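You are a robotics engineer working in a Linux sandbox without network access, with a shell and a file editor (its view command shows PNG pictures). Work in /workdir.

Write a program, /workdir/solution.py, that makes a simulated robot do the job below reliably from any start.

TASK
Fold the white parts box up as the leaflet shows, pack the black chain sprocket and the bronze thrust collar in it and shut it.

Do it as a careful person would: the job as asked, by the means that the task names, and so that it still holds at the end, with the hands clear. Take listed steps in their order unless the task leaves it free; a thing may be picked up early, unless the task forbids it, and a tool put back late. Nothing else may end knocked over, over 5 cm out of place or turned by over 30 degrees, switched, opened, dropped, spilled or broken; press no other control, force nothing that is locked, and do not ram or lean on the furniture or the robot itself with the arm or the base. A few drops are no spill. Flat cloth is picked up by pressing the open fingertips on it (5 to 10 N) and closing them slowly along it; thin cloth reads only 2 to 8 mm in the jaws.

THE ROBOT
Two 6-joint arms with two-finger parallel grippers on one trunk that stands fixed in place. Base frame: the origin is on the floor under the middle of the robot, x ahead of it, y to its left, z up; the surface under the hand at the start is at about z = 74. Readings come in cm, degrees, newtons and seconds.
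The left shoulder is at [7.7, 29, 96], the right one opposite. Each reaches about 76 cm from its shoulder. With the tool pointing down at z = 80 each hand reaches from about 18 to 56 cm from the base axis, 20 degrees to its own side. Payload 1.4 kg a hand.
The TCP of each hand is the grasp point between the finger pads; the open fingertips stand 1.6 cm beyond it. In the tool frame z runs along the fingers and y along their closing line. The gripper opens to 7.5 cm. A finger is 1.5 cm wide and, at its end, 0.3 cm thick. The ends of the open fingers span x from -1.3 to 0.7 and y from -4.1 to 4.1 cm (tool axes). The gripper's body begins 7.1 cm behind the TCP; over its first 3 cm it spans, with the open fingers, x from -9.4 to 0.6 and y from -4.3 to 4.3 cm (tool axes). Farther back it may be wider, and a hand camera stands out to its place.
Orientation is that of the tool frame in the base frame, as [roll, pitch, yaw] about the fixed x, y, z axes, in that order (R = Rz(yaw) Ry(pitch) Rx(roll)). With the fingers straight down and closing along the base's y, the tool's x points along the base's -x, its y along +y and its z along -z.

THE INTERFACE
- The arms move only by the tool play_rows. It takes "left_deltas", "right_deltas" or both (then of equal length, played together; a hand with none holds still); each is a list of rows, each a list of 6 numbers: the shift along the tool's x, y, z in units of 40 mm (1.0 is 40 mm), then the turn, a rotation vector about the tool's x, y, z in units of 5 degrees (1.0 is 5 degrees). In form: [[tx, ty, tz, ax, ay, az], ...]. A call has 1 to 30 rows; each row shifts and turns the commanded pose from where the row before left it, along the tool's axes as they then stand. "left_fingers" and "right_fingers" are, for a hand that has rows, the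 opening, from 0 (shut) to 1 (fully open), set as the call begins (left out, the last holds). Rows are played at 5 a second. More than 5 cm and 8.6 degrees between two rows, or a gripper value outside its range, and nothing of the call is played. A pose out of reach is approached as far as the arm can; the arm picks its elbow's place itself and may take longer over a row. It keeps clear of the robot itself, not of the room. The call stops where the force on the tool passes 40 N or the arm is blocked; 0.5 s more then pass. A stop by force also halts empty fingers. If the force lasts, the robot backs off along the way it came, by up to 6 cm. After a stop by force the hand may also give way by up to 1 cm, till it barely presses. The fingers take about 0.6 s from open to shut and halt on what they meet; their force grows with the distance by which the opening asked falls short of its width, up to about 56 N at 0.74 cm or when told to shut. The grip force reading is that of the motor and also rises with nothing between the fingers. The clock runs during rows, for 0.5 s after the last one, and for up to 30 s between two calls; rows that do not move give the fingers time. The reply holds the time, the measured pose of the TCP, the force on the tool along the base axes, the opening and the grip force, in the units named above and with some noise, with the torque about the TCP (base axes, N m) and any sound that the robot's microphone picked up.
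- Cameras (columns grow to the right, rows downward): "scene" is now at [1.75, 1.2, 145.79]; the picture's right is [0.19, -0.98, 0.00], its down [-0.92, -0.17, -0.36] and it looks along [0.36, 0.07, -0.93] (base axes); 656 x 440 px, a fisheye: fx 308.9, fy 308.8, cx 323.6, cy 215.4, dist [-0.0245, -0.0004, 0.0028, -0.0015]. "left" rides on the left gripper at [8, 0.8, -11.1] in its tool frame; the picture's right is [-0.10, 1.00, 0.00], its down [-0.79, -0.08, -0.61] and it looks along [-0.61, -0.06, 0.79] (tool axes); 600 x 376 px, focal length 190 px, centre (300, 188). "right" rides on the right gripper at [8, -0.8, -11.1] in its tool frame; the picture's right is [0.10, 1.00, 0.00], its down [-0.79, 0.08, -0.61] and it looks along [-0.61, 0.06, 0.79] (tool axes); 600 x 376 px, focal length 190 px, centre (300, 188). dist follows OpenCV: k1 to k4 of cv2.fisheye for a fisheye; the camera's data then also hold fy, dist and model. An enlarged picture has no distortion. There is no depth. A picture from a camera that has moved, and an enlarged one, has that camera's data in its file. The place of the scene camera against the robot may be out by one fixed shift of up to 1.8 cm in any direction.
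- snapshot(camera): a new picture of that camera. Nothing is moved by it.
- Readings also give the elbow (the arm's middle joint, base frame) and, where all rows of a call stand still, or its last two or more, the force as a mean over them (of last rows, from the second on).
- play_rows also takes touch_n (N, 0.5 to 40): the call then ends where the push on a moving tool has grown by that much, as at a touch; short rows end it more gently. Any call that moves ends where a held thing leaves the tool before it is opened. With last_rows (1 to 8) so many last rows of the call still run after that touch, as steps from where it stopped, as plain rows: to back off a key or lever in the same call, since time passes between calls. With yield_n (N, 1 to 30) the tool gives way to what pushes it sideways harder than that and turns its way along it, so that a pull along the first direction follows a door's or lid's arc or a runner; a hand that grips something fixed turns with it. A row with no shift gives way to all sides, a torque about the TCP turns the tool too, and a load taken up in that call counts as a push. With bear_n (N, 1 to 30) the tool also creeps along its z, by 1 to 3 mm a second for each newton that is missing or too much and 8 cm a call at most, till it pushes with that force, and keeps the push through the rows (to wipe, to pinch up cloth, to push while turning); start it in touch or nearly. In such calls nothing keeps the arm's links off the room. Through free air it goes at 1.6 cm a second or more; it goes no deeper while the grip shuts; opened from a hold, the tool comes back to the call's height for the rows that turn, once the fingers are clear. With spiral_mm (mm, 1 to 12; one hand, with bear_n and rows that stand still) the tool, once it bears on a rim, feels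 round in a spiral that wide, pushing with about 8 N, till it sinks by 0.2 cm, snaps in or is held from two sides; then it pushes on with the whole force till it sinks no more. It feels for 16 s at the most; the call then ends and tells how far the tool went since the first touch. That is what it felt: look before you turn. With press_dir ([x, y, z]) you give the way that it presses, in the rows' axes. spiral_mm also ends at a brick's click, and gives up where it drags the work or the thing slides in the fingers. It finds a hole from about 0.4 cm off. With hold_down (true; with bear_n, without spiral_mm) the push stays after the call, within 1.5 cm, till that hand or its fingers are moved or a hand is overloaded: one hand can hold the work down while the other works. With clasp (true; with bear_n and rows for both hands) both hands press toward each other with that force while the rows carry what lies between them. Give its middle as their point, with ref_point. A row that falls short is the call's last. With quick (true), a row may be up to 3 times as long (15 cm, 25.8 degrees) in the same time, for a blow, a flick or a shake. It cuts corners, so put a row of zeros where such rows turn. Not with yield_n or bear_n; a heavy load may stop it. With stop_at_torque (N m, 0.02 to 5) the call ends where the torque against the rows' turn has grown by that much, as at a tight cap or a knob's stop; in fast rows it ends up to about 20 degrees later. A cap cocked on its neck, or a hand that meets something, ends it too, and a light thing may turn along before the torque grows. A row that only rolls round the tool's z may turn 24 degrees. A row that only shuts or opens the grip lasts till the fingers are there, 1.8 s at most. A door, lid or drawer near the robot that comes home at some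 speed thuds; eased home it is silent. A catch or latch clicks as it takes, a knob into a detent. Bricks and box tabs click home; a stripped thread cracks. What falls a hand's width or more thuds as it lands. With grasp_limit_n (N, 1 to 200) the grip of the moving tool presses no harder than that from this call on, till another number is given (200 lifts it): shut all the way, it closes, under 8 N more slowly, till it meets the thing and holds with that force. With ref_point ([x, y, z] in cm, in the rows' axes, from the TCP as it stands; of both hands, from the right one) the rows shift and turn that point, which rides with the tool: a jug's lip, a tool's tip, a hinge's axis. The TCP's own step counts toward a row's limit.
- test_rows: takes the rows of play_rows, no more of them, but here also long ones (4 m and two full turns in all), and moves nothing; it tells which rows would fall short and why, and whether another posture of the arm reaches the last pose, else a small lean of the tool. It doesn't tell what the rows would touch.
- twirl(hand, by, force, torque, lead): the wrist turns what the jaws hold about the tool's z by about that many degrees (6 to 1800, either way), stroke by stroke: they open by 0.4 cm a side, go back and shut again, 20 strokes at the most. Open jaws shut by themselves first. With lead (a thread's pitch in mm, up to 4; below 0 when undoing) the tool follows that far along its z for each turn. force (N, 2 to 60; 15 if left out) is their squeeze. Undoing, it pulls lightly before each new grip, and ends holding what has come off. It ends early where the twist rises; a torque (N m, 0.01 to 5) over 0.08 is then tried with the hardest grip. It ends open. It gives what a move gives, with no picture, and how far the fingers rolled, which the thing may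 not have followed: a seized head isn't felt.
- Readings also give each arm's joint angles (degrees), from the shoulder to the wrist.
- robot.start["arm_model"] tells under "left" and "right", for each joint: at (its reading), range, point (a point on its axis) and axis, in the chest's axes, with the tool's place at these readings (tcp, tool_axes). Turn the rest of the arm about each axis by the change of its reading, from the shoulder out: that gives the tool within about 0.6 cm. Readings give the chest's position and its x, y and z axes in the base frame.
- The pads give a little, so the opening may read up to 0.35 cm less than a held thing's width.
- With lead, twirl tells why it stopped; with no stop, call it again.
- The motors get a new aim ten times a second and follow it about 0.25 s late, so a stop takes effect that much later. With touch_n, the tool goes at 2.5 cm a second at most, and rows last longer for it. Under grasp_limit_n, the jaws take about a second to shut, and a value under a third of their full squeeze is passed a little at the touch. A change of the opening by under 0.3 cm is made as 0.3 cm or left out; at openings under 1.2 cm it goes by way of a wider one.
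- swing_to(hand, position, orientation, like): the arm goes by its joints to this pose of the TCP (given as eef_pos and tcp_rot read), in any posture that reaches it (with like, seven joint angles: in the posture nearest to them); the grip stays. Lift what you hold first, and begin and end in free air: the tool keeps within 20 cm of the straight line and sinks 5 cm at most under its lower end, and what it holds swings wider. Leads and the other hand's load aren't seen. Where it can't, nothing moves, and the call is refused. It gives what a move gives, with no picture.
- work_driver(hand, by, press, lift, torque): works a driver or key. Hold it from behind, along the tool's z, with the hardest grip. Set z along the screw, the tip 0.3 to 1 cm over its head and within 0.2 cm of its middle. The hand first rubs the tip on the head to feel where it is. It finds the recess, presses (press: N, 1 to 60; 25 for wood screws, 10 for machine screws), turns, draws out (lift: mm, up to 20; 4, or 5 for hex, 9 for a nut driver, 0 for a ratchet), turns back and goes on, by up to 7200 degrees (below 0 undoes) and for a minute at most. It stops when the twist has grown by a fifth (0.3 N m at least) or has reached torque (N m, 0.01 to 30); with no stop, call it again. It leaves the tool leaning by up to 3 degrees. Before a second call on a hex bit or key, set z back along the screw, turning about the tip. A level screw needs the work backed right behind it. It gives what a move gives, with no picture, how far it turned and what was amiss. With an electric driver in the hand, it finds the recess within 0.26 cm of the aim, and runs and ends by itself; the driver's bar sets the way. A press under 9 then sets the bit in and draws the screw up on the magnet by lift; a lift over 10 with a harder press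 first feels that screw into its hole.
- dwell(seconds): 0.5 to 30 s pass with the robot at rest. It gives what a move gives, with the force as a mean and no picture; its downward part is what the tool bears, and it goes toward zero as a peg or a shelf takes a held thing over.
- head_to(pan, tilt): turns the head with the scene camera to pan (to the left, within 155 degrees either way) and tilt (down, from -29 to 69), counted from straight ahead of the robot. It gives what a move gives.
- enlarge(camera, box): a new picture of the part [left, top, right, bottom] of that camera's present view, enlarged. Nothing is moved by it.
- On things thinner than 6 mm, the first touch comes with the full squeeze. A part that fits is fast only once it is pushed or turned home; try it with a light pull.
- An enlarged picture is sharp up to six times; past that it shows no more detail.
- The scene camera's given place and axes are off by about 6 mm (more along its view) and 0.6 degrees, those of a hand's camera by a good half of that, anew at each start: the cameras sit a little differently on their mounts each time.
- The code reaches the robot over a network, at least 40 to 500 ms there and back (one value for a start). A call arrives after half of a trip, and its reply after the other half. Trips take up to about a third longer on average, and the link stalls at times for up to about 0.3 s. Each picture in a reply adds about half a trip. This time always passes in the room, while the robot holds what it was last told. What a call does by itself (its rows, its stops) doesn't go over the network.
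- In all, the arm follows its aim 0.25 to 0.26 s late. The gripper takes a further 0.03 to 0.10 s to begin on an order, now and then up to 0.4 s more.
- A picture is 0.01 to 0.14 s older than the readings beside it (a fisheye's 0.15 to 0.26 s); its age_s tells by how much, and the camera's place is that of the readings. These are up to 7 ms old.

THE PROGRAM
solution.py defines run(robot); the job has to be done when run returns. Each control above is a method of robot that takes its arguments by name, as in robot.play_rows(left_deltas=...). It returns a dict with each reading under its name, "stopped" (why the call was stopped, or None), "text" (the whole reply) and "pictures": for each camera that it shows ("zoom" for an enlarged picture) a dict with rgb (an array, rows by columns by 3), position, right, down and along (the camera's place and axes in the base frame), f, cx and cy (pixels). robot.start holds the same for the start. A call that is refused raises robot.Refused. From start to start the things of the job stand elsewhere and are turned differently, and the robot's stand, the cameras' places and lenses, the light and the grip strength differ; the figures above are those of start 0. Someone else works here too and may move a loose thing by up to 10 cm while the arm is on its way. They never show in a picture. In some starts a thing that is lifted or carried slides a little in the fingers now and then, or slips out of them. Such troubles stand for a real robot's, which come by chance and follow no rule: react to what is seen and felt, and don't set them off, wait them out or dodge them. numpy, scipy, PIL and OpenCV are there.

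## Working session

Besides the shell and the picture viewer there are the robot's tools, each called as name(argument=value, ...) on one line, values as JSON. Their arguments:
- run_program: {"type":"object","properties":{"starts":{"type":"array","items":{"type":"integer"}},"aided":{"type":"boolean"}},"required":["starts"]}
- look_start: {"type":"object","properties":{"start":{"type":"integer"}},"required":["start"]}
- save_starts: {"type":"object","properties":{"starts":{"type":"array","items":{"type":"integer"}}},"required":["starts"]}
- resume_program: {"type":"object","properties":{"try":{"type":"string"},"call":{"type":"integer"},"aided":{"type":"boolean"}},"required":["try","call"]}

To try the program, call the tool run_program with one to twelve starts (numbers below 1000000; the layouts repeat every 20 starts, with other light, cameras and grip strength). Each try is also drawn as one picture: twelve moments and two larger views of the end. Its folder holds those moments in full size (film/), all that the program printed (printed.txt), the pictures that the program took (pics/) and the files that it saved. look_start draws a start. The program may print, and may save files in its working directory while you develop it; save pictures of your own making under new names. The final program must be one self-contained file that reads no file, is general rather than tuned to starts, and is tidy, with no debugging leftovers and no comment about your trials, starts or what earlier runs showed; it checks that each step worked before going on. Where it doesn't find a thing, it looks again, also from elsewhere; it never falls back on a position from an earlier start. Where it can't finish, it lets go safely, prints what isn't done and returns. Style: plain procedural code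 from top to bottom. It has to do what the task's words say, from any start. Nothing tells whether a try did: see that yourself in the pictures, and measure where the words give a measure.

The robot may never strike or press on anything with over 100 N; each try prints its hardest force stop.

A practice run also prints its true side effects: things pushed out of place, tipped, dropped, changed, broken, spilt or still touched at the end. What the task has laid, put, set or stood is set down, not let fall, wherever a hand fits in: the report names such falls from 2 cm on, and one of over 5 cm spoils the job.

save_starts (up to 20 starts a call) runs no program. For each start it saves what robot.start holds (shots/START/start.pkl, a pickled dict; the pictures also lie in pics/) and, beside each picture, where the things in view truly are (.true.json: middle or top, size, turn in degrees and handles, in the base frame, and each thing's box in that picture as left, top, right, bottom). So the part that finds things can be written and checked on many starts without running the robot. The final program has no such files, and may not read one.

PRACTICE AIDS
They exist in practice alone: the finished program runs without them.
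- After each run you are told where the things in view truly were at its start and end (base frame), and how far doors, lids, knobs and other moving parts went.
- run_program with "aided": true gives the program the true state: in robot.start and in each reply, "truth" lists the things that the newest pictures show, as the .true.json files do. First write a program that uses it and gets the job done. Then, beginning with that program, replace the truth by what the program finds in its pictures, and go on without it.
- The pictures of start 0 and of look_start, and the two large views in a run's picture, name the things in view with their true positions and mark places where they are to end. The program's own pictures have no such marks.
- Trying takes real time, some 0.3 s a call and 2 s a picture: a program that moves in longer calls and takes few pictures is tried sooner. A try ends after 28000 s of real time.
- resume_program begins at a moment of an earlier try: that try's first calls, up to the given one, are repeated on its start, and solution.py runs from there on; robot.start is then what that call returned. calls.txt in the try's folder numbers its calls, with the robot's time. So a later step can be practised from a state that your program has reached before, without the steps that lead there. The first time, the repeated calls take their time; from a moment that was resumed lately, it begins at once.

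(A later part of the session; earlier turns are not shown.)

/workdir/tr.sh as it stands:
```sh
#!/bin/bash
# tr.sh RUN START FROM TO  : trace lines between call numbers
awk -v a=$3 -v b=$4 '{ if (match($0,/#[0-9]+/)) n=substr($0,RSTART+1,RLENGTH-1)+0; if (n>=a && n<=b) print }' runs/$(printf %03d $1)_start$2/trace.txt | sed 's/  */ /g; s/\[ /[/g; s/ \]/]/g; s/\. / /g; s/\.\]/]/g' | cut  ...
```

```bash
cd /workdir; cat src/h_two.py src/i_rise.py
```

```text
# ---------------------------------------------------------------- folding with one hand while the other holds the blank

def on_panel(name, point, angles):
    """A point of the flat blank and its panel's axes, in the box frame, with creases at these angles."""
    x = np.r_[0, 0, 0, S.x[3:]]
    for crease, degrees in angles.items():
        x[SLOT[crease]] = np.radians(degrees)
    turn, shift = (frames[NAMES.index(name)] for frames in panel_frames(x)[:2])
    return turn @ point + shift - [0, 0, TABLE], turn


def on_blank(v, lean):
    """Poses that press on the flat blank at v, leaning towards +v."""
    return [(np.array([0, v, 2 * HALF_CARD]) + 2 * pointing(x)[:, 0], pointing(x, lean, 90)) for x in (0, 180)]


def at_front(heading, v=-6.9, height=6.1, u=0):
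    """The pose that presses on the rolled wall, with the backs of the fingers nearly level."""
    return np.array([u, v, height]), pointing(heading, 38, heading + 180)


def over(pose):
    """The pose drawn back along the fingers until they clear the walls."""
    point, R = pose
    return point - R[:, 2] * (8 - point[2]) / -R[2, 2], R


def hold_blank(way):
    holder = other(way.arm)
    travel(holder, *over(way.hold), 0, alone=False)
    touch_down(holder, way.hold, 12)


def release_blank(way):
    move(other(way.arm), [(way.hold[0] + [0, 0, 0.5], way.hold[1])], force=[0, 0, 0], rows=2)
    move(other(way.arm), [over(way.hold)])
    park(other(way.arm))


SIDE_LEAST = 74
EAR_START = 32  # closing the open fingers at this angle takes a straight ear along
EAR_END = {-1: 147, 1: 151}  # how far the front and the back ears are overbent
EAR_LEAST = {-1: 78, 1: 82}  # a back ear that stands out farther jams the back wall
BACK_EARS = ("ear", -1, 1), ("ear", 1, 1)


def on_ear(work, degrees, up=0):
    """The pose with the fingers astride the ear's top edge."""
    _, s, t = work.name
    point, turn = on_panel(work.name, [s * (11.3 + up), t * 11.1, 0], {work.name: degrees, ("side", s): 82 + up})
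    x, z = np.array([0, work.facing, 0]), np.array([-s, 0, 0])
    return point, turn @ np.c_[x, np.cross(z, x), z]


def ways_to_turn(ear, holds):
    """Each way to turn an ear while the other hand takes one of these holds."""
    ways = []
    for arm, facing, hold in product(S.arms.values(), (-1, 1), holds):
        way = SimpleNamespace(arm=arm, name=ear, facing=facing, hold=hold)
        held = [on_ear(way, x) for x in (EAR_START, 90, EAR_END[ear[2]])]
        free = [on_ear(way, x, 6) for x in (EAR_START, 90)]
        way.poses, way.ready = [(arm, held + free, 3.5), (other(arm), [hold] * 3 + [over(hold)] * 2, 0)], free[0]
        ways.append(way)
    return ways


def turn_ear(way):
    """Turns an ear in by its top edge and holds it overbent."""
    arm, name = way.arm, way.name
    start, end = max(angle(name), EAR_START), EAR_END[name[2]]
    rest, (point, R) = KEPT * end, on_ear(way, end)
    S.doubt = {name: (0, 115)}
    hold_blank(way)
    move(arm, [on_ear(way, start, up) for up in (6, 3, 0)], opening=OPEN if start < 60 else 4)
    move(arm, [on_ear(way, start)], opening=0, rows=4, grasp_limit_n=20)
    move(arm, [on_ear(way, x) for x in arc(start, end, 7.5)], turn_speed=40)
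    short = (point - where(arm)) @ R[:, 1]
    move(arm, [(point + np.clip(short, -1.2, 1.2) * R[:, 1], R)], rows=HOLD_ROWS + 3)
    move(arm, [on_ear(way, x) for x in arc(end, rest, 7.5)], turn_speed=40)
    move(arm, [on_ear(way, rest)], opening=3.5, rows=2)
    move(arm, [on_ear(way, rest, 6)])
    release_blank(way)
    expect(name, rest)


def fold_ear(ways):
    """Turns an ear in until it stays nearly square to its wall."""
    name = ways[0].name
    for spare in (3, 3, 1.5, 0, 0):
        way = arrive(ways)
        if angle(name) > EAR_LEAST[name[2]] + spare:
            return
        if angle(("side", name[1])) < 55:
            fold_flap(ways_to_fold(("side", name[1])), SIDE_LEAST)
        else:
            turn_ear(way)
    raise Failed(f"the {name} won't stay in")


def mend_ears():
    """Turns the back ears in again where they may have opened, as long as the back wall is down."""
    for ear in BACK_EARS:
        if angle(ear) < EAR_LEAST[1] + 1.5 and angle("back") < 30:
            S.doubt = {**S.doubt, ear: (60, 100)}
            fold_ear(ways_to_turn(ear, [at_front(x, u=-4.5 * ear[1]) for x in (70, 90, 110)]))


# The roll (the sum of the angles of the wall top's two creases), the tool's lean, its opening and its push.
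ROLL_PATH = ((45, -40, 5, 0), (70, -40, 5.6, 1.5), (95, -35, 6, 3), (115, -28, 5.8, 4), (130, -20, 5.2, 5),
             (140, -14, 4.6, 5), (150, -8, 3.6, 5))
PLATE = np.array([-8, 0, -6])  # where the gripper's base meets a wall that stands between the fingers


def rocked(way, lean, roll):
    """The tool across the front wall, tipped along it so that its base comes to lie over the wall's top."""
    return leaning(way, lean) @ spin(1, np.radians(np.interp(roll, [45, 140], [0, 24])))


def behind(way, front, roll, lean=-40, opening=0):
    """The pose with the inner fingertip behind the inner wall, or under its end while that is low."""
    lead = np.interp(roll, [0, 18, 45, 100], [0, 9, 9, 0])
    edge = on_panel("inner", [way.side * np.interp(front, [0, 70], [0, 5.6]), -19.2, -HALF_CARD],
                    {"front": front, "top": roll / 2 - lead, "inner": roll / 2 + lead})[0]
    downward = -slope(way, max(front + roll, 103 + lean))
    depth = np.interp(front + roll, [60, 90, 150, 185], [2, 1.3, 1.3, 2])  # less while the push lifts the box's front
    point = edge + downward * min(depth, (edge[2] - 0.7) / max(-downward[2], 0.01))
    return point + slope(way, lean) * (opening / 2 + 0.25 * (front + roll < 140)), rocked(way, lean, roll)


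def astride(way, up=0):
    """The pose with the fingers astride the rolled wall and the gripper's base on its top."""
    return np.array([5.6 * way.side, -7.33, 2.3 + up]), rocked(way, 0, 180)


def on_ears(height):
    """The pose with the backs of the fingers across both back ears. Pressing draws the hand towards the robot."""
    return at_front(270, 5.6, height, 0.35 * np.cos(S.x[2]))


def ways_to_roll():
    ways = []
    for arm, side in product(S.arms.values(), (-1, 1)):
        way = SimpleNamespace(arm=arm, heading=90 - 90 * side, out=np.array([0, -1.0, 0]), side=side)
        way.ready = np.array([0, -15, 10]), leaning(way, -15)
        poses = [way.ready, behind(way, 0, 18), behind(way, 45, 30), astride(way), astride(way, 6.5)]
        poses += [behind(way, 90, *state[:3]) for state in ROLL_PATH[::2]]
        way.poses = [(arm, poses, 3.5), (other(arm), [on_ears(9.5)] + [on_ears(5.4)] * (len(poses) - 1), 6)]
        ways.append(way)
    return ways


def hold_sides(holder):
    """Presses on both back ears and draws them together, which stands the side walls upright."""
    travel(holder, *on_ears(9.5), OPEN, alone=False)
    look(holder)
    touch_down(holder, on_ears(6.3), 6)
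    narrowest = np.interp((angle(("side", -1)) + angle(("side", 1))) / 2, [75, 80], [4.4, 5.2])
    for opening in np.linspace(OPEN, narrowest, 4)[1:]:
        move(holder, [on_ears(3.4 + 0.39 * opening)], opening=opening, force=[0, 0, -12], rows=4)


def raise_front(way):
    """Gets the inner fingertip behind the inner wall and lifts the front wall by it."""
    arm, front, roll = way.arm, angle("front"), angle("top") + angle("inner")
    opening = 6 * (front > 35)
    point, R = behind(way, front, roll, opening=opening)
    move(arm, [(point + [0, -4, 5], R)], opening=opening, rows=6)
    move(arm, [(point + [0, -2.5, 0.8], R), (point, R)], speed=6)
    states = [(x, roll + (x - front) / 5) for x in arc(front, 70, 12)]
    move(arm, [behind(way, *state, opening=opening) for state in states], speed=5)
    for wider in (2.5, 5) * (not opening):
        move(arm, [behind(way, *states[-1], opening=wider)], opening=wider)


def snap_tabs(way):
    """Bears on the wall's top and pinches the wall again and again till the tabs drop in. Tells whether they did."""
    arm, (point, R) = way.arm, astride(way)
    top, S.heard = (point + R @ (PLATE - TIP), R), ""
    move(arm, [astride(way, 0.3)], opening=0, rows=8, force=[0, 0, -3], grasp_limit_n=15)
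    for push, squeeze in ((15, 20), (22, 20), (22, 30), (26, 20), (26, 45)) + ((29, 30), (29, 45)) * 5:
        for opening in (0, 1.5):
            with suppress(Failed):
                move(arm, [top], PLATE, 1, rows=5, force=[0, 0, -push], opening=opening, grasp_limit_n=squeeze)
        if "click" in S.heard:
            break
    move(arm, [top], PLATE, rows=3, force=[0, 0, 0])
    move(arm, [astride(way)], opening=3, rows=3)
    return "click" in S.heard


def roll_over(way):
    """Raises the front wall and rolls the inner wall down over the ears until its tabs click."""
    arm, holder = way.arm, other(way.arm)
    path = [state for state in ROLL_PATH if state[0] > angle("top") + angle("inner")]
    hold_sides(holder)
    S.doubt = {"front": (0, 92), "inner": (0, 130)}
    raise_front(way)
    assume(("front", "top", "inner"), [52, 35, 72])  # where they spring back to
    for roll, lean, opening, push in path:
        move(arm, [behind(way, 90, roll, lean, opening)], speed=3, rows=3, force=[0, 0, -push], opening=opening)
    home = where(arm)[2] < 4.6 and snap_tabs(way)  # a hand that stays higher hasn't got astride the wall
    for roll, lean, opening, _ in ROLL_PATH[:1:-1] * (not home):
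        move(arm, [behind(way, 90, roll, lean, opening)], opening=opening, force=[0, 0, 0])
    move(arm, [astride(way, 7)])
    move(holder, [on_ears(5.6)], force=[0, 0, 0], rows=2)
    move(holder, [on_ears(9.5)])
    park(holder)
    if not home:
        raise Failed("the tabs haven't clicked")


def roll_front(ways):
    """Makes the double front wall, unless it stands already: without its tabs it would lean far out."""
    way = arrive(ways)
    if angle("front") < 85:
        roll_over(way)
    assume((("side", -1), ("side", 1), ("ear", -1, -1), ("ear", 1, -1), "top", "inner"), [90, 90, 90, 90, 84, 96])
    S.doubt = dict.fromkeys(BACK_EARS, (60, 100))
    expect("front", 90)


# ---------------------------------------------------------------- raising the back wall, folding the wings and the flap

LID_RESTS = {"back": 42, "lid": 13}  # about where the raised lid springs back to
PUSH_AT = 6.2  # how far from its hinge the lid is pushed
# The angles of the back wall and the lid, the tool's lean and its opening, and where it pushes.
BACK_PATH = np.linspace((15, 8, -55, 0, 10.5), (90, 24, -42, 0, 12), 7)
WING_START, WING_END = 22, 165
WING_LEAST = 91  # the wings have to lean in a little, or they land on the side walls
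FLAP_BENT = np.array([35, 0, 105])  # the angles of the back wall, the lid and its flap as that is overbent
FLAP_LEAST = 50  # the flap is left springy: by pressing on the front wall it keeps the lid shut


def facing_lid(side, near):
    """A pose over the box from where the camera sees the raised lid and the wing on one side; near is the robot's."""
    u, v, height, heading, lean, towards = (4, 7, 17, 90, 30, 55) if side == near else (-7, 9, 15, 45, 10, 30)
    return np.array([u * near, v, height]), pointing(90 - heading * near, lean, 90 - towards * near)


def doubt_lid(edge=None, most=0):
    """Notes that the raised lid may have settled elsewhere, and one of its edges at any angle up to this."""
    S.doubt = {"back": (0, 66), "lid": (-3, 36), **({edge: (-6, most)} if edge else {})}
    loosen(POSE, [0.75, 0.75, 0.03])


def tilted(way, point, lean):
    """A pose of the hand at the lid, which also leans towards the robot to spare its wrist."""
    return point + 1.2 * pointing(way.heading)[:, 0], leaning(way, lean) @ spin(1, -0.2 - 0.007 * abs(lean))


def by_flap(way, back, lid, flap, radius=2.6):
    """The pose with the fingers along the lid's flap."""
    point = on_panel("flap", [0, 27.49 + radius, 0], {"back": back, "lid": lid, "flap": flap})[0]
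    return tilted(way, point, back + lid + flap - 90)


def under_lid(way, v, height):
    return tilted(way, np.array([0, v, height]), BACK_PATH[0][2])


def on_lid(way, back, lid, lean, opening=OPEN, radius=PUSH_AT):
    """The pose with the inner fingertip on the lid's outer face."""
    point = on_panel("lid", [0, 13.14 + radius, -HALF_CARD - 0.15], {"back": back, "lid": lid})[0]
    return tilted(way, point + slope(way, lean) * opening / 2, lean)


def ways_at_lid(list_poses):
    """Each way to take a list of poses at the lid while the other hand holds the box by its front wall."""
    ways = []
    for arm, near, turn in product(S.arms.values(), (1, -1), (0, 20)):
        way = SimpleNamespace(arm=arm, name="lid", heading=90 - 90 * near, out=np.array([0, 1.0, 0]))
        way.front = partial(at_front, 90 - turn * near, u=1.2 * near)
        way.ready, way.hold = tilted(way, [0, 25, OVER_LID], 0), way.front()
        poses, holds = list_poses(way)
        holds = [over(way.hold)] + [way.hold] * (len(poses) - len(holds)) + holds
        way.poses = [(arm, [way.ready] + poses, 6), (other(arm), holds, 0)]
        ways.append(way)
    return ways


def poses_to_raise(way):
    return [under_lid(way, 34, 1), under_lid(way, 28, 12)] + [on_lid(way, *state) for state in BACK_PATH[::2]], []


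def push_back_up(way):
    """Slides the shut fingers under the lid by its tipped flap, pushes the back wall upright and holds it so."""
    arm, (_, v, height) = way.arm, on_panel("flap", [0, 32.2, 0], {})[0]
    low = np.clip(height - 5, 0.8, 8)
    travel(arm, *under_lid(way, v + 4, 12), 0)
    hold_blank(way)
    doubt_lid()
    assume(LID_RESTS, list(LID_RESTS.values()))
    move(arm, [under_lid(way, v + 3, low + 1.5)])
    move(arm, [under_lid(way, v + 2, low), under_lid(way, v - 2.5, low), on_lid(way, *BACK_PATH[0])], speed=4)
    move(arm, [on_lid(way, *state) for state in BACK_PATH], speed=6)
    move(arm, [on_lid(way, *BACK_PATH[-1])], rows=HOLD_ROWS + 6)
    move(arm, [on_lid(way, *state) for state in BACK_PATH[:1:-1]] + [under_lid(way, 28, 12)])
    release_blank(way)


def raise_back(ways):
    """Raises the back wall with the lid until it stays about half way up."""
    for _ in range(4):
        mend_ears()
        if not lid_up():
            fold_flap(ways_to_fold("flap", low_only=True), 15, 60)
        way = arrive(ways)
        if angle("back") > 33:
            return
        push_back_up(way)
    raise Failed("the back wall won't stay up")


def on_wing(way, degrees, up=0, creases=LID_RESTS):
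    """The pose with the fingers astride the wing's far corner, slanting so that they fit between it and the lid."""
    s = way.name[1]
    point, turn = on_panel(way.name, [s * 10.7, 23.9, 0], {way.name: degrees, **creases})
    R = turn @ spin(2, -0.3 * s) @ [[-s, 0, 0], [0, 0, -1], [0, -s, 0]]
    return point - up * R[:, 2], R


def ways_to_wing(side):
    ways = []
    for arm, near, heading in product(S.arms.values(), (1, -1), (70, 90, 110)):
        way = SimpleNamespace(arm=arm, name=("wing", side), ready=facing_lid(side, near), hold=at_front(heading))
        poses = [on_wing(way, x) for x in np.linspace(WING_START, WING_END, 4)]
        poses += [on_wing(way, WING_START, 5), on_wing(way, KEPT * WING_END, 5)]
        way.poses = [(arm, poses + [way.ready], 3.5), (other(arm), [way.hold] * 6 + [at_front(heading, -20, 9)], 0)]
        ways.append(way)
    return ways


def turn_wing(way, end):
    """Turns a wing in by its far corner and holds it overbent."""
    arm, start, rest = way.arm, max(angle(way.name), WING_START), KEPT * end
    travel(arm, *on_wing(way, start, 5, {}), 6 if start < 60 else 4)
    hold_blank(way)
    move(arm, [on_wing(way, start, 0, {})], speed=6)
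    move(arm, [on_wing(way, start, 0, {})], opening=0, rows=5, grasp_limit_n=45)
    doubt_lid(way.name, 114)
    move(arm, [on_wing(way, x) for x in arc(start, end, 7.5)], turn_speed=40)
    move(arm, [on_wing(way, end)], rows=HOLD_ROWS + 6)
    move(arm, [on_wing(way, x) for x in arc(end, rest, 7.5)], turn_speed=40)
    move(arm, [on_wing(way, rest)], opening=3.5, rows=2)
    move(arm, [on_wing(way, rest, 5)])
    release_blank(way)
    assume([way.name, "flap"], [rest, 0])  # the gripper has pushed the flap straight


def fold_wing(ways):
    """Turns a wing of the raised lid in until it stays a little more than square to it."""
    name = ways[0].name
    for more in (0, 5, 10, 10, 10):
        way = arrive(ways)
        if angle(name) > WING_LEAST:
            return
        turn_wing(way, WING_END + more)
    raise Failed(f"the {name} won't stay in")


def poses_to_bend(way):
    return [by_flap(way, *LID_RESTS.values(), 15, 7), by_flap(way, *FLAP_BENT), by_flap(way, 40, 4, 60, 7)], []


def bend_flap(ways):
    """Takes the raised lid's flap by its end and overbends it until it stays bent in."""
    for more in (0, 8, 16, 16):
        way = arrive(ways)
        arm, start = way.arm, np.array([angle(name) for name in ("back", "lid", "flap")])
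        if start[2] > FLAP_LEAST:
            return
        end, rest = FLAP_BENT + [-more / 2, 0, more], np.array([42, 4, KEPT * (FLAP_BENT[2] + more)])
        travel(arm, *by_flap(way, *start, 7), 6)
        hold_blank(way)
        move(arm, [by_flap(way, *start)], speed=6)
        move(arm, [by_flap(way, *start)], opening=0, rows=5, grasp_limit_n=45)
        doubt_lid("flap", 75)
        move(arm, [by_flap(way, *x) for x in np.linspace(start, end, 12)])
        move(arm, [by_flap(way, *end)], rows=HOLD_ROWS)
        move(arm, [by_flap(way, *x) for x in np.linspace(end, rest, 6)])
        move(arm, [by_flap(way, *rest)], opening=4, rows=2)
        move(arm, [by_flap(way, *rest, 7)])
        release_blank(way)
        assume(("back", "lid", "flap"), rest)
    raise Failed("the lid's flap won't stay bent")
```

```bash
cd /workdir; cat src/k_pack.py src/l_lid.py src/m_steps.py src/n_main.py src/z_run.py
```

```text
# ---------------------------------------------------------------- handling the parts

HUB_GRIP = 0.5  # the fingertips' height for taking a part by its hub, just over its flange
CARRY_HEIGHT = 7.8
LEANS = list(product(sorted(range(-35, 56, 5), key=abs), (0, 20, -20, 45, -45, 70, -70, 90)))  # how far, which way


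def over_part(place, height, R):
    """Where the fingertips are at this height on their way to a part; leaning, they have to reach past its axis."""
    return np.r_[place + R[:2, 2] / R[2, 2] * (height - 2.5), TABLE + height]


def tools_at(arm, place):
    """The tool in each of its leans at a part's place, and how far it stays from the room (-9 where out of reach)."""
    back = np.degrees(np.arctan2(*(arm.base[:2] - place)[::-1]))
    turns = np.array([pointing(back + turn, lean, back + turn) for lean, turn in LEANS])
    q = aims_for(arm, np.array([[over_part(place, height, R) for R in turns] for height in (0.8, 8)]), turns)
    centres, radii = balls(arm, q, OPEN)
    sight = plate_gap(forward(arm, q[1])[2] + turns @ [6.5, 0, 1]) + 1.2  # the camera has to see past the base plate
    reserve = 6 * (q[..., 2].min(0) - arm.bend) - 2  # a nearly stretched arm can't follow a correction
    gaps = np.min([(room_gap(centres) - radii)[..., 2:].min((0, 2)), sight, reserve], 0)
    return turns, np.where(slack(arm, q).min(0) > 6, gaps, -9)


def grips(arm, place, goals=None):
    """The first goal that a part can be carried to, and the least leaning tool for taking it and setting it there."""
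    starts, gaps = tools_at(arm, place)
    for goal in [place] if goals is None else goals:
        ends, end_gaps = tools_at(arm, goal)
        good = np.minimum(gaps, end_gaps) > np.clip(gaps.max() - 0.3, -2.5, 1.2)
        if good.any():
            return goal, starts[good.argmax()], ends[good.argmax()]
    raise Failed("a part is out of reach")


def steer(arm, point, R, **options):
    """Goes to a pose and makes up for most of what the arm misses it by. Gives the point aimed at."""
    move(arm, [(point, R)], **options)
    miss = where(arm) - point
    if norm(miss) > 0.3:
        point = point - 0.6 * miss
        move(arm, [(point, R)])
    return point


def sight_part(arm, k):
    """Finds a part anew with the hand's camera; if need be from farther back, as a finger may hide it."""
    point, R = to_box(*pose_at(arm, arm.aim))
    for again in (False, True):
        if again:
            move(arm, [(point - R @ [3.5, 0, 0.5], R)])
        for place in find_discs(picture(arm.hand), *(S.parts[k][:, None] + np.arange(-11, 11, 0.2))):
            if norm(place - S.parts[k]) < 7.5 and norm(place - [*S.parts, S.x[:2]]).argmin() == k:
                S.parts[k] = place
                return
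    raise Failed("a part isn't where it was")


def take(arm, k, goals=None):
    """Looks at a part from near by, takes it by its hub and lifts it a little. Tells where and how to carry it."""
    start = grips(arm, S.parts[k], goals)[1]
    travel(arm, *to_box(over_part(S.parts[k], 8, start), start), OPEN)
    sight_part(arm, k)
    goal, start, end = grips(arm, S.parts[k], goals)
    glide(arm, aims_for(arm, over_part(S.parts[k], 8, start), start))
    move(arm, [to_box(over_part(S.parts[k], 5.5, start), start)], speed=6)
    sight_part(arm, k)
    move(arm, [to_box(over_part(S.parts[k], 2.5, start), start)], speed=6)
    point, turn = to_box(over_part(S.parts[k], 0.95, start), start)
    point = steer(arm, point - [0, 0, 0.5 * norm(turn[:2, 2]) / -turn[2, 2]], turn, speed=4)
    for up in (0, 0.5, 1):
        move(arm, [(point + [0, 0, up], turn)], opening=0, rows=4, grasp_limit_n=15)
        on_hub = arm.opening < 3.5
        move(arm, [(point + [0, 0, up + 0.5 * (not on_hub)], turn)], opening=max(arm.opening + 0.7, 3.6), rows=3)
        if on_hub:
            break
    move(arm, [(point + [0, 0, up - 0.5], turn)], speed=2, force=[0, 0, -3], rows=3)
    for squeeze in (15, 50):
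        move(arm, [(point + [0, 0, up - 0.5], turn)], opening=0, rows=3, grasp_limit_n=squeeze)
    arm.loaded = True
    convey(arm, [(point + [0, 0, 1.2], turn)], speed=4, force=[0, 0, 0])
    return goal, start, end


def convey(arm, poses, **options):
    """Moves the part in the fingers. It may shift in them, but not leave them."""
    for pose in poses:
        try:
            move(arm, [pose], **options)
        except Failed as trouble:
            if "left the tool" not in str(trouble) or arm.opening < 2:
                raise
            move(arm, [pose], **options)
        if arm.opening < 2:
            raise Failed("the part isn't in the fingers")


def set_down(arm, point, R):
    """Lowers the part in the fingers until it bears on what lies at this point, and lets go."""
    convey(arm, [(point + [0, 0, 2.2], R)], speed=6)
    point = steer(arm, point + [0, 0, 1.8], R)
    for _ in range(5):
        if arm.felt[2] > 5:
            break
        point = point - [0, 0, 0.45]
        convey(arm, [(point, R)], speed=1.5, rows=3)
    move(arm, [(point, R)], opening=arm.opening + 1.2, rows=3)
    arm.loaded = False
    move(arm, [(point + 8.5 * R[:, 2] / R[2, 2], R)])


def put_aside():
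    """Moves the parts to the right, off the blank's way and within easy reach."""
    arm, rim = S.arms["right"], blank_rims(S.x[None, POSE])[0, :, :2]
    xs, ys = np.arange(S.table_edge + 6, 52), np.arange(max(S.table_end + 6, -33), -10)
    spots = np.stack(np.meshgrid(xs, ys), -1).reshape(-1, 2)
    spots = spots[(abs(norm(spots - arm.base[:2]) - 34) < 11) & (room_gap(np.insert(spots, 2, TABLE, 1)) > 9)
                  & (norm(spots[:, None] - rim).min(1) > 6)]
    for k in np.argsort([place[1] for place in S.parts]):
        place, free = S.parts[k], spots[norm(spots - S.parts[k - 1]) > 9]
        worth = norm(free - [33, 10]) - 0.15 * norm(free - place)
        upright = grips(arm, place)[1][2, 2] < -0.999
        if len(free) and not (upright and norm(place - [33, 10]) > worth.max() - 3):
            spot, start, end = take(arm, k, free[np.argsort(-worth)[::4]])
            low = TABLE + 2.7
            convey(arm, [to_box(np.r_[S.parts[k], low], start), to_box(np.r_[spot, low], end)], speed=12)
            set_down(arm, *to_box(np.r_[spot, TABLE], end))
            S.parts[k] = spot


def ways_to_pack():
    """The two parts side by side on the floor, set in with the fingers closing across the box."""
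    ways = []
    for R, side in product(map(pointing, (90, 270)), (-1, 1)):
        spots = [np.array([u, 0, 2 * HALF_CARD]) + ahead * R[:, 0] for u, ahead in ((-2.9, 0.3), (2.9, 2.4))]
        past_lid = [(np.array([15 * side, v, CARRY_HEIGHT]), R) for v in (30, -1)] * int(np.cos(S.x[2]) < 0)
        poses = past_lid + [(spot + [0, 0, up], R) for spot in spots for up in (HUB_GRIP, 9)]
        ways.append(SimpleNamespace(arm=S.arms["right"], spots=spots, R=R, ready=(np.array([0, 0, 10]), R),
                                    past_lid=past_lid, poses=[(S.arms["right"], poses, 4.5)]))
    return ways


def parts_inside(view):
    """Where, in the box frame, a picture shows parts on the box's floor."""
    places = find_discs(view, *(S.x[:2, None] + np.arange(-10, 10, 0.2)))
    places = [to_box(np.r_[place, TABLE], DOWN)[0] for place in places]
    return [place for place in places if abs(place).max() < 6]


def pack(ways):
    """Sets the parts into the box, one by one, until both are seen in it."""
    for _ in range(4):
        way = arrive(ways)
        arm, inside = way.arm, parts_inside(picture(way.arm.hand))
        if len(inside) >= 2:
            S.parts = []
            return
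        if len(S.parts) != 2 - len(inside):
            find_parts(2 - len(inside))
        if not S.parts:
            raise Failed("a part isn't found")
        spot = max(way.spots, key=lambda spot: sum(norm(spot - place) for place in inside))
        if grips(arm, S.parts[0])[1][2, 2] > -0.96:  # taken with a lean, it would stand on its rim in the box
            put_aside()
        R = take(arm, 0)[1]
        poses = [to_box(np.r_[S.parts[0], TABLE + CARRY_HEIGHT], R), *way.past_lid, (spot + [0, 0, 7.5], way.R)]
        convey(arm, poses, speed=14, turn_speed=40)
        set_down(arm, spot, way.R)
        del S.parts[0]
    raise Failed("the parts aren't seen in the box")


# ---------------------------------------------------------------- shutting the lid

HOVER = 150  # the lid's slope as its flap is pushed in
WATCH = (-12.5, 10.5)  # from where the other hand watches the lid
# The angles of the back wall and the lid, the tool's lean and its opening.
LID_PATH = ((40, 10, -55, 0), (60, 26, -52, 3.7), (75, 37, -46, OPEN), (92, 47, -42, OPEN), (92, 57, -43, OPEN))


def poses_to_shut(way):
    poses = [under_lid(way, 28, 12)] + [on_lid(way, *state) for state in LID_PATH[::2]]
    poses += [on_lid(way, 90, 78, -24), on_lid(way, 90, 90, -12)]
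    return poses, [way.front(-5.6, 9.5), way.front(-6.4), way.front(*WATCH)]


def inner_tip(way):
    """The tip of the finger that is on the lid, in the tool frame."""
    return TIP - [0, np.sign(way.ready[1][1, 1]) * OPEN / 2, 0]


def turn_lid(way, degrees, rows=6, **options):
    """Turns the hand on the lid about the lid's hinge, to this slope."""
    arm, tip, hinge = way.arm, inner_tip(way), on_panel("lid", [0, 13.14, 0], {})[0]
    point, R = to_box(*pose_at(arm, arm.aim, tip))
    turns = spin(0, np.radians(degrees - way.slope) * np.arange(1, rows + 1) / rows)
    play(arm, aims_for(arm, *to_room(hinge + turns @ (point - hinge), turns @ R), tip), at=tip, **options)
    way.slope, S.x[SLOT["lid"]] = degrees, np.radians(degrees - angle("back"))


def watch_lid(way, **ranges):
    """Looks at the lid with the other hand's camera, these creases being in doubt. Gives its slope."""
    loosen(POSE, [0.6, 0.6, 0.02])
    view = picture(other(way.arm).hand)
    if not see(view, ranges) or lid_slope() > 161 and parts_inside(view):  # a shut lid has the open box's outline
        raise Failed("the lid isn't seen over the box")
    return lid_slope()


def at_flap(way, degrees):
    """The pose with the other hand's fingertips on the outer face of the flap at this angle."""
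    point = on_panel("flap", [0, 27.49 + 3.5, -HALF_CARD], {"flap": degrees})[0]
    return way.front(point[1] - 0.43, point[2] - 0.34)


def swing_lid(way):
    """Pushes the back wall up and the lid over. The outer finger ends behind the wall, as a stop for the box."""
    arm, holder = way.arm, other(way.arm)
    move(arm, [under_lid(way, 28, 12), under_lid(way, 24, 7)], opening=0)
    S.doubt, S.safe_height = {"back": (24, 90), "lid": (0, 96)}, 20
    for state in LID_PATH:
        move(arm, [on_lid(way, *state)], speed=6, opening=state[3])
    way.slope = HOVER
    assume(("back", *BACK_EARS, "lid"), [90, 90, 90, state[1]])
    move(holder, [way.front(-7.1, 6.9)], force=[0, 0, 0], rows=2)
    move(holder, [way.front(-12, 8), way.front(*WATCH)])


def push_flap(way, depth):
    """Pushes the flap in over the front wall and holds it so while both hands go down with the lid, then lets go."""
    holder = other(way.arm)
    poses = [at_flap(way, x) for x in arc(min(angle("flap"), 65) - 28, 120 + 16 * depth, 10)]
    move(holder, [way.front(WATCH[0], poses[0][0][2]), poses[0]])
    move(holder, poses[1:], speed=3)
    descent = [to_room(*way.front(depth + np.interp(height, [6, 6.7, 9], [-5.9, -5.4, -5.2]), height))
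               for height in np.linspace(poses[-1][0][2], 6, 12)]
    rows = rows_for(holder, aims_for(holder, *map(np.array, zip(*descent))))
    turn_lid(way, 162, len(rows), force=[0, 0, -1], **{holder.hand + "_deltas": rows})
    turn_lid(way, 166, 4, force=[0, 0, -3])
    move(holder, [way.front(-8, 6.6), way.front(-12, 8), way.front(*WATCH)], speed=5)
    turn_lid(way, 169, 3)
    turn_lid(way, HOVER, 10, force=[0, 0, 0])
    assume(["back"], 87)


def tuck_flap(way):
    """Works the flap in behind the front wall. Once it is there, the lid no longer rises with the hand."""
    depths = [0, 0.3, 0.6]
    for _ in range(12):
        seen = watch_lid(way, lid=(45, 93), flap=(45, 96))
        if seen > 161:
            return
        way.slope = seen
        if abs(seen - HOVER) > 3:
            turn_lid(way, HOVER)
        elif depths:
            push_flap(way, depths.pop(0))
        else:
            break
    raise Failed("the flap doesn't go in")


def press_home(way):
    """Presses the lid down flush with the walls or, if it won't stay so, as far as it goes."""
    arm, tip = way.arm, inner_tip(way)
    turn_lid(way, 181, 10)
    assume(["flap"], 90)
    point, R = to_box(*pose_at(arm, arm.aim, tip))
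    for press in (2.5, 12):
        move(arm, [(point, R)], tip, speed=2, force=[0, 0, -press], rows=HOLD_ROWS + 6)
        move(arm, [(point + [0, 0.3, 2.2], R)], tip, speed=2, force=[0, 0, 0], rows=10)
        if watch_lid(way, lid=(69, 96)) > 176.5:
            break
    move(arm, [(point + [0, 2, 8], R)], tip, rows=12)
    if watch_lid(way, lid=(39, 96)) < 174:
        raise Failed("the lid doesn't stay shut")
    S.doubt, S.safe_height = {}, 11


def shut_lid(ways):
    """Shuts the box; the other hand holds it down at first and then tucks the flap in."""
    way = arrive(ways)
    if lid_slope() > 174 and not parts_inside(picture(way.arm.hand)):
        return
    hold_blank(way)
    swing_lid(way)
    flap = angle("flap")
    try:
        tuck_flap(way)
        press_home(way)
    except Failed:
        assume(["flap"], flap)
        raise


# ---------------------------------------------------------------- the job

def list_steps():
    """Each step's name, its function, the ways to do it and the angles for its flap."""
    far = 1 if np.cos(S.x[2]) > 0 else -1
    steps = [("creasing the inner wall", fold_flap, ways_to_fold("inner", low_only=True), 15)]
    steps += [("raising a side wall", fold_flap, ways_to_fold(("side", s)), SIDE_LEAST) for s in (far, -far)]
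    steps += [("turning an ear in", fold_ear, ways_to_turn(("ear", s, t), on_blank(*hold)))
              for t, hold in ((-1, (20, 10)), (1, (-10.5, -30))) for s in (-far, far)]
    steps += [("rolling the front wall", roll_front, ways_to_roll())]
    steps += [("raising the back wall", raise_back, ways_at_lid(poses_to_raise))]
    steps += [("folding a wing", fold_wing, ways_to_wing(s)) for s in (far, -far)]
    steps += [("folding the lid's flap", bend_flap, ways_at_lid(poses_to_bend))]
    steps += [("packing the parts", pack, ways_to_pack())]
    return steps + [("shutting the lid", shut_lid, ways_at_lid(poses_to_shut))]


def let_go():
    """Eases both hands off whatever they touch and parks them."""
    for arm in sorted(S.arms.values(), key=lambda arm: arm.force[2], reverse=True):
        if arm.loaded and arm.opening > 2:
            point, R = pose_at(arm, arm.aim)
            with suppress(Failed):
                move(arm, [to_box(np.r_[point[:2], TABLE + HUB_GRIP], R)], touch_n=8)
        arm.loaded, (point, R) = False, pose_at(arm, arm.aim)
        if point[2] < TABLE + S.safe_height - 0.5:
            with suppress(Failed):
                move(arm, [to_box(point, R)], opening=arm.opening + 2.5, force=[0, 0, 0], rows=3)
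                move(arm, [to_box(point - R[:, 2] * min(4, TABLE + S.safe_height - point[2]), R)])
            with suppress(Failed):
                rise(arm, S.safe_height + 1)
        with suppress(Failed):
            park(arm)
        swing(arm, parked(arm, 0))


def attempt(step, *arguments):
    """Does a step; where it goes wrong, lets go, finds everything anew and tries again."""
    for tries_left in reversed(range(6)):
        try:
            return step(*arguments)
        except Failed as trouble:
            if not tries_left:
                raise
            print(f"{trouble}; trying again")
            let_go()
            with suppress(Failed):
                find_box(12, 30)
            find_parts(len(S.parts))


def run(robot):
    to_do = ["folding the box", "packing the parts", "shutting the lid"]
    try:
        get_ready(robot)
        for arm in S.arms.values():
            attempt(calibrate, arm)
        attempt(put_aside)
        steps = list_steps()
        for k, (_, step, *arguments) in enumerate(steps):
            to_do = [name for name, *_ in steps[k:]]
            S.next_steps = [ways for _, _, ways, *_ in steps[k + 1:]]
            attempt(step, *arguments)
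        print("The box is folded, packed and shut.")
    except Exception as trouble:  # whatever it is, the hands have to let go
        print(f"Stopped, because {trouble}. Not done: {', '.join(to_do)}.")
    with suppress(Failed, robot.Refused):
        let_go()
```

```bash
cd /workdir; for s in 161 168 150 169 159 152 154 157 165 158 164 162; do echo "== $s"; grep -v "^ *$" runs/112_start$s/printed.txt | grep -iE "again|stopped|fail|shut\." | head -12 | cut -c1-200; done; cat tmp/t.sh; cat dev/dbg1.py | head -120
```

```text
== 161
the box can't be brought within reach; trying again
== 168
the lid isn't seen over the box; trying again
== 150
the right hand stopped short: stopped in row 3 (right hand): the held thing left the tool; the commanded pose is now the measured one; trying again
== 169
the part isn't in the fingers; trying again
the part isn't in the fingers; trying again
== 159
the part isn't in the fingers; trying again
== 152
the right hand stopped short: stopped in row 5 (right hand): the held thing left the tool; the commanded pose is now the measured one; trying again
== 154
the tabs haven't clicked; trying again
the part isn't in the fingers; trying again
== 157
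the right hand can't get there; trying again
the tabs haven't clicked; trying again
the box isn't seen; trying again
the box isn't seen; trying again
the box isn't seen; trying again
the box isn't seen; trying again
FAILED the box isn't seen
== 165
the left hand can't get there; trying again
the left hand can't get there; trying again
the left hand can't get there; trying again
the left hand can't get there; trying again
the left hand can't get there; trying again
FAILED the left hand can't get there
== 158
== 164
== 162
#!/bin/bash
cd /workdir; ./tr.sh $1 $2 $3 $4 330 | sed 's/front=[0-9]* top=[0-9]* inner=[0-9]* //; s/s[-+]=[89][0-9]* //g; s/e[-+][-+]=[89][0-9]* //g' | cut -c1-${5:-190}
import sys, base64, zlib
LOG=[]; CALLS=[0]
class Counting:
    def __init__(s,r): s.r=r; s.Refused=r.Refused; s.start=r.start
    def __getattr__(s,n):
        def f(**k):
            CALLS[0]+=1; r=getattr(s.r,n)(**k)
            if 'truth' in r: S.truth={t['name']:t for t in r['truth']}
            return r
        return f
_read=read
def read(reply):
    for l in reply['text'].split('\n'):
        if not l.startswith(('left_','right_','chest','head','time_s','left joints','right joints','stops so far')): trace('  >>',l[:200])
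    S.time=reply['time_s']; S.grip={h:reply[h+'_gripper_force'] for h in HANDS}
    if 'out of reach' in reply['text']: trace('SHORT ROW')
    return _read(reply)
TN={'front':'front wall','top':'wall top','inner':'inner wall','back':'back wall','lid':'lid','flap':'lid flap'}
for s,a in ((-1,'left'),(1,'right')):
    TN['side',s]=a+' side'; TN['wing',s]=a+' lid wing'; TN['ear',s,-1]=a+' front ear'; TN['ear',s,1]=a+' back ear'
def short(n): return n if isinstance(n,str) else n[0][0]+''.join('-+'[k>0] for k in n[1:])
def true_x():
    x=S.x.copy(); T=getattr(S,'truth',{}); b=T.get('white parts box')
    for n,t in TN.items():
        if 'white parts box '+t in T: x[SLOT[n]]=np.radians(T['white parts box '+t]['now'])
    if b: x[:3]=b['centre'][0],b['centre'][1],np.radians(b['yaw'])
    else:
        _,_,ax,pv=panel_frames(np.r_[0,0,0,x[3:]])
        for n in ('back','front','lid','inner','flap'):
            t=T.get('white parts box '+TN[n])
            if t:
                k=NAMES.index(n); x[2]=np.arctan2(t['axis'][1],t['axis'][0])-np.arctan2(ax[k][1],ax[k][0]); x[:2]=t['pivot'][:2]-(spin(2,x[2])@pv[k])[:2]; break
    if x[SLOT['front']]<0.8 and 'white parts box wall top' in T and 'white parts box inner wall' in T: x[SLOT['inner']]+=x[SLOT['top']]; x[SLOT['top']]=0
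    x[2]=S.x[2]+(x[2]-S.x[2]+np.pi)%(2*np.pi)-np.pi
    return x
def state():
    T=getattr(S,'truth',{}); b=T.get('white parts box')
    return ' '.join(f"{short(n)}={T['white parts box '+t]['now']:.0f}" for n,t in TN.items() if 'white parts box '+t in T and abs(T['white parts box '+t]['now'])>1.5)+(f" B{b['centre']},{b['yaw']:.0f},{b['tilt']}" if b else '')
TRACE=open('trace.txt','w')
def trace(*a): print(*a,file=TRACE,flush=True)
def say(tag,out=False):
    trace('==',f'{S.time:.0f} #{CALLS[0]}',tag,state())
    if out: print(f'{S.time:.0f} #{CALLS[0]}',tag,state())
def savelog(): pickle.dump((S.arms,LOG,S.table_edge),open('log.pkl','wb'))
def parts_state(arm):
    T=getattr(S,'truth',{}); return f"tip {pose_at(arm,arm.q)[0].round(1)} est {np.round(S.parts,1).tolist()} "+' '.join(f"{k[:3]}{T[k]['centre']}t{T[k].get('tilt')}" for k in ('black chain sprocket','bronze thrust collar') if k in T)
_play=play
def play(arm,aims,**k):
    try: r=None; _play(arm,aims,**k); r=True
    except Failed as e: r=False; err=e
    f=sys._getframe(1)
    while f.f_code.co_name in('move','glide','<listcomp>','play'): f=f.f_back
    at=k.get('at',TIP); aim=(pose_at(arm,arm.aim,at)[0]-[S.x[0],S.x[1],TABLE])@spin(2,S.x[2])
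    trace(f'#{CALLS[0]} {f.f_code.co_name}:{f.f_lineno-f.f_code.co_firstlineno}',arm.hand[0],aim.round(1),'d',(where(arm,at)-aim).round(1),'F',(arm.felt@spin(2,S.x[2])).round(),f'op {arm.opening:.2f} g {S.grip[arm.hand]:.0f}','' if r else 'STOP',state() if f.f_code.co_name not in('take','convey','steer','set_down') else parts_state(arm))
    if not r: raise err
_see=see
def see(view,creases,roughly=False):
    x0,c0=S.x.copy(),S.cov.copy(); t=time.time(); ok=_see(view,creases,roughly); xt=true_x(); d=S.x-xt; LOG.append((view,x0.copy(),c0.copy(),creases,xt,roughly))
    wrong={short(n):round(float(np.degrees(d[SLOT[n]])),1) for n in NAMES[1:] if abs(d[SLOT[n]])>0.035}
    msg=f"  look {len(LOG)-1} #{CALLS[0]} {view.name[0]} ok={ok} {S.good.sum() if ok else 0}/{S.share if ok else 0:.2f} dpose {d[:2].round(1)} {np.degrees(d[2]):.1f} {wrong} {time.time()-t:.1f}s "+state(); trace(msg)
    if AIDED and (not ok and S.cov[0,0]>2.2 or ok and  (norm(d[:2])>3 or abs(d[2])>0.08 or abs(np.delete(d,[SLOT['top'],SLOT['inner']])[3:15]).max()>0.15)):
        trace('VISION RESET'); S.x,S.cov=x0,c0; S.x[:17]=xt[:17]; S.x[:2]+=getattr(S,'off',0); S.x[PLAY]=0; forget(POSE,[.3,.3,.02]); forget(CREASES,.02); forget(PLAY,0.003)
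        S.x,S.cov,_,S.good=fit(view,S.x,S.x,S.cov,(8,5,3,2)); S.share=0; return True
    if ok: S.off=d[:2]
    return ok
AIDED=True; RETRY=False; SCENE_TAGS=(); SCENES=[]
def keep_scene():
    v=overview(10,62); SCENES.append((v,S.x.copy(),S.cov.copy(),true_x(),list(S.parts),S.table_edge,S.table_end,S.leaflet)); pickle.dump((S.arms,SCENES),open('scenes.pkl','wb'))
_print=print
def print(*a,**k):
    _print(*a,**k)
    if 'file' not in k: _print('PRINT',f'#{CALLS[0]}',*a,file=TRACE,flush=True)
def wrap(name):
    f=globals()[name]
    def g(*a,**k):
        r=f(*a,**k); say(name+' '+' '.join(short(x.name) + ' '+x.arm.hand[0] if hasattr(x,'name') and hasattr(x,'arm') else str(np.round(x,1)) for x in a if hasattr(x,'name') or isinstance(x,(int,float,np.ndarray)))); return r
    globals()[name]=g
for n in 'drag carry pick_up prise bend press_over fold_ear roll_front let_go pack push_back_up turn_wing bend_flap swing_lid tuck_flap press_home shut_lid'.split():
    if n in globals(): wrap(n)
def zoom(cen=(0,0,3),size=110):
    if not hasattr(S,'scene'): S.scene=make_view('scene',S.robot.snapshot(camera='scene')['pictures']['scene'])
    q=project(S.scene,S.scene.p,S.scene.R,to_room(cen,np.eye(3))[0])
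    S.robot.enlarge(camera='scene',box=[int(q[0]-size/2),int(q[1]-size/2),int(q[0]+size/2),int(q[1]+size/2)])
def checkpoint(tag):
    keep={k:v for k,v in vars(S).items() if k not in('robot','scene','seen','way','heard','next_steps')}
    pickle.dump((keep,CALLS[0]),open(f'ck_{tag}.pkl','wb')); say('CHECKPOINT '+tag); savelog()
def restore(robot,blob):
    keep,CALLS[0]=pickle.loads(zlib.decompress(base64.b64decode(blob))); vars(S).update(keep); S.robot=Counting(robot); S.way=None; S.heard=''; S.next_steps=[]; read(robot.start)
    for a in S.arms.values(): a.loaded=False
    S.parts=[getattr(p,'place',p) for p in S.parts if not getattr(p,'packed',False)]
def begin(robot):
    global T0; T0=time.time()
    try:
        get_ready(Counting(robot))
        for arm in S.arms.values(): attempt(calibrate,arm)
        P=[S.truth[k]['centre'][:2] for k in ('black chain sprocket','bronze thrust collar') if k in getattr(S,'truth',{})]
        trace('room',S.table_edge,S.table_end,S.leaflet.foot,S.leaflet.half_width,S.leaflet.axes[:,0],S.parts,P)
        for h in HANDS: trace("mount",S.x[MOUNT[h]][6:9],np.degrees(S.x[MOUNT[h]][9:]),np.degrees(S.x[MOUNT[h]][:6]))
        attempt(put_aside); trace('parts',S.parts); checkpoint('0')
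    finally: savelog()
def resync(robot, blob, call):
    restore(robot, blob); CALLS[0] = call; S.next_steps=[]
    read(robot.start)
    for arm in S.arms.values():
        p, R = forward(arm, arm.q)[2:]
        swing(arm, inverse(arm, p + [0, 0, 1], R))
    S.robot.snapshot(camera='scene'); read(S.robot.dwell(seconds=0.5)); S.x[:17] = true_x()[:17]
def do_steps(first=0,last=99):
    steps=list_steps()
    try:
        for k,(_,do,ways,*goal) in enumerate(steps):
            if first<=k<last:
                S.next_steps=[step[2] for step in steps[k+1:] if step[2]]
                if RETRY: attempt(do,ways,*goal)
                else: do(ways,*goal)
                S.next_steps=[]
                if k+1 in SCENE_TAGS: keep_scene()
                checkpoint(str(k+1))
    finally: savelog()
```

```bash
cd /workdir; grep -n "would meet\|out of reach" runs/112_start*/trace.txt | cut -c1-230 | awk -F: '{print $1}' | sort | uniq -c; grep -n "would meet" runs/112_start*/trace.txt | cut -c1-330 | head -30
```

```text
      1 runs/112_start152/trace.txt
      3 runs/112_start157/trace.txt
      6 runs/112_start165/trace.txt
      1 runs/112_start168/trace.txt
runs/112_start152/trace.txt:435:  >> left hand out of reach, approached as far as the arm can: row 5 (row 5: the arm would meet the robot's body; short by 0.4 cm and 0.0 degrees)
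runs/112_start157/trace.txt:26:  >> right hand out of reach, approached as far as the arm can: row 3 (row 3: the arm would meet the robot's body; short by 0.7 cm and 0.0 degrees)
runs/112_start157/trace.txt:30:  >> right hand out of reach, approached as far as the arm can: row 1 (row 1: the arm would meet the robot's body; short by 0.5 cm and 1.0 degrees)
runs/112_start165/trace.txt:472:  >> left hand out of reach, approached as far as the arm can: row 3 (row 3: the arm would meet the robot's body; short by 2.3 cm and 0.0 degrees)
runs/112_start165/trace.txt:486:  >> left hand out of reach, approached as far as the arm can: row 2 (row 2: the arm would meet the robot's body; short by 1.5 cm and 0.0 degrees)
runs/112_start165/trace.txt:500:  >> left hand out of reach, approached as far as the arm can: row 2 (row 2: the arm would meet the robot's body; short by 1.6 cm and 0.0 degrees)
runs/112_start165/trace.txt:514:  >> left hand out of reach, approached as far as the arm can: row 2 (row 2: the arm would meet the robot's body; short by 1.8 cm and 0.0 degrees)
runs/112_start165/trace.txt:528:  >> left hand out of reach, approached as far as the arm can: row 2 (row 2: the arm would meet the robot's body; short by 1.8 cm and 0.0 degrees)
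runs/112_start165/trace.txt:542:  >> left hand out of reach, approached as far as the arm can: row 2 (row 2: the arm would meet the robot's body; short by 1.5 cm and 0.0 degrees)
runs/112_start168/trace.txt:451:  >> left hand out of reach, approached as far as the arm can: row 5 (row 5: the arm would meet the robot's body; short by 0.9 cm and 0.0 degrees)
```

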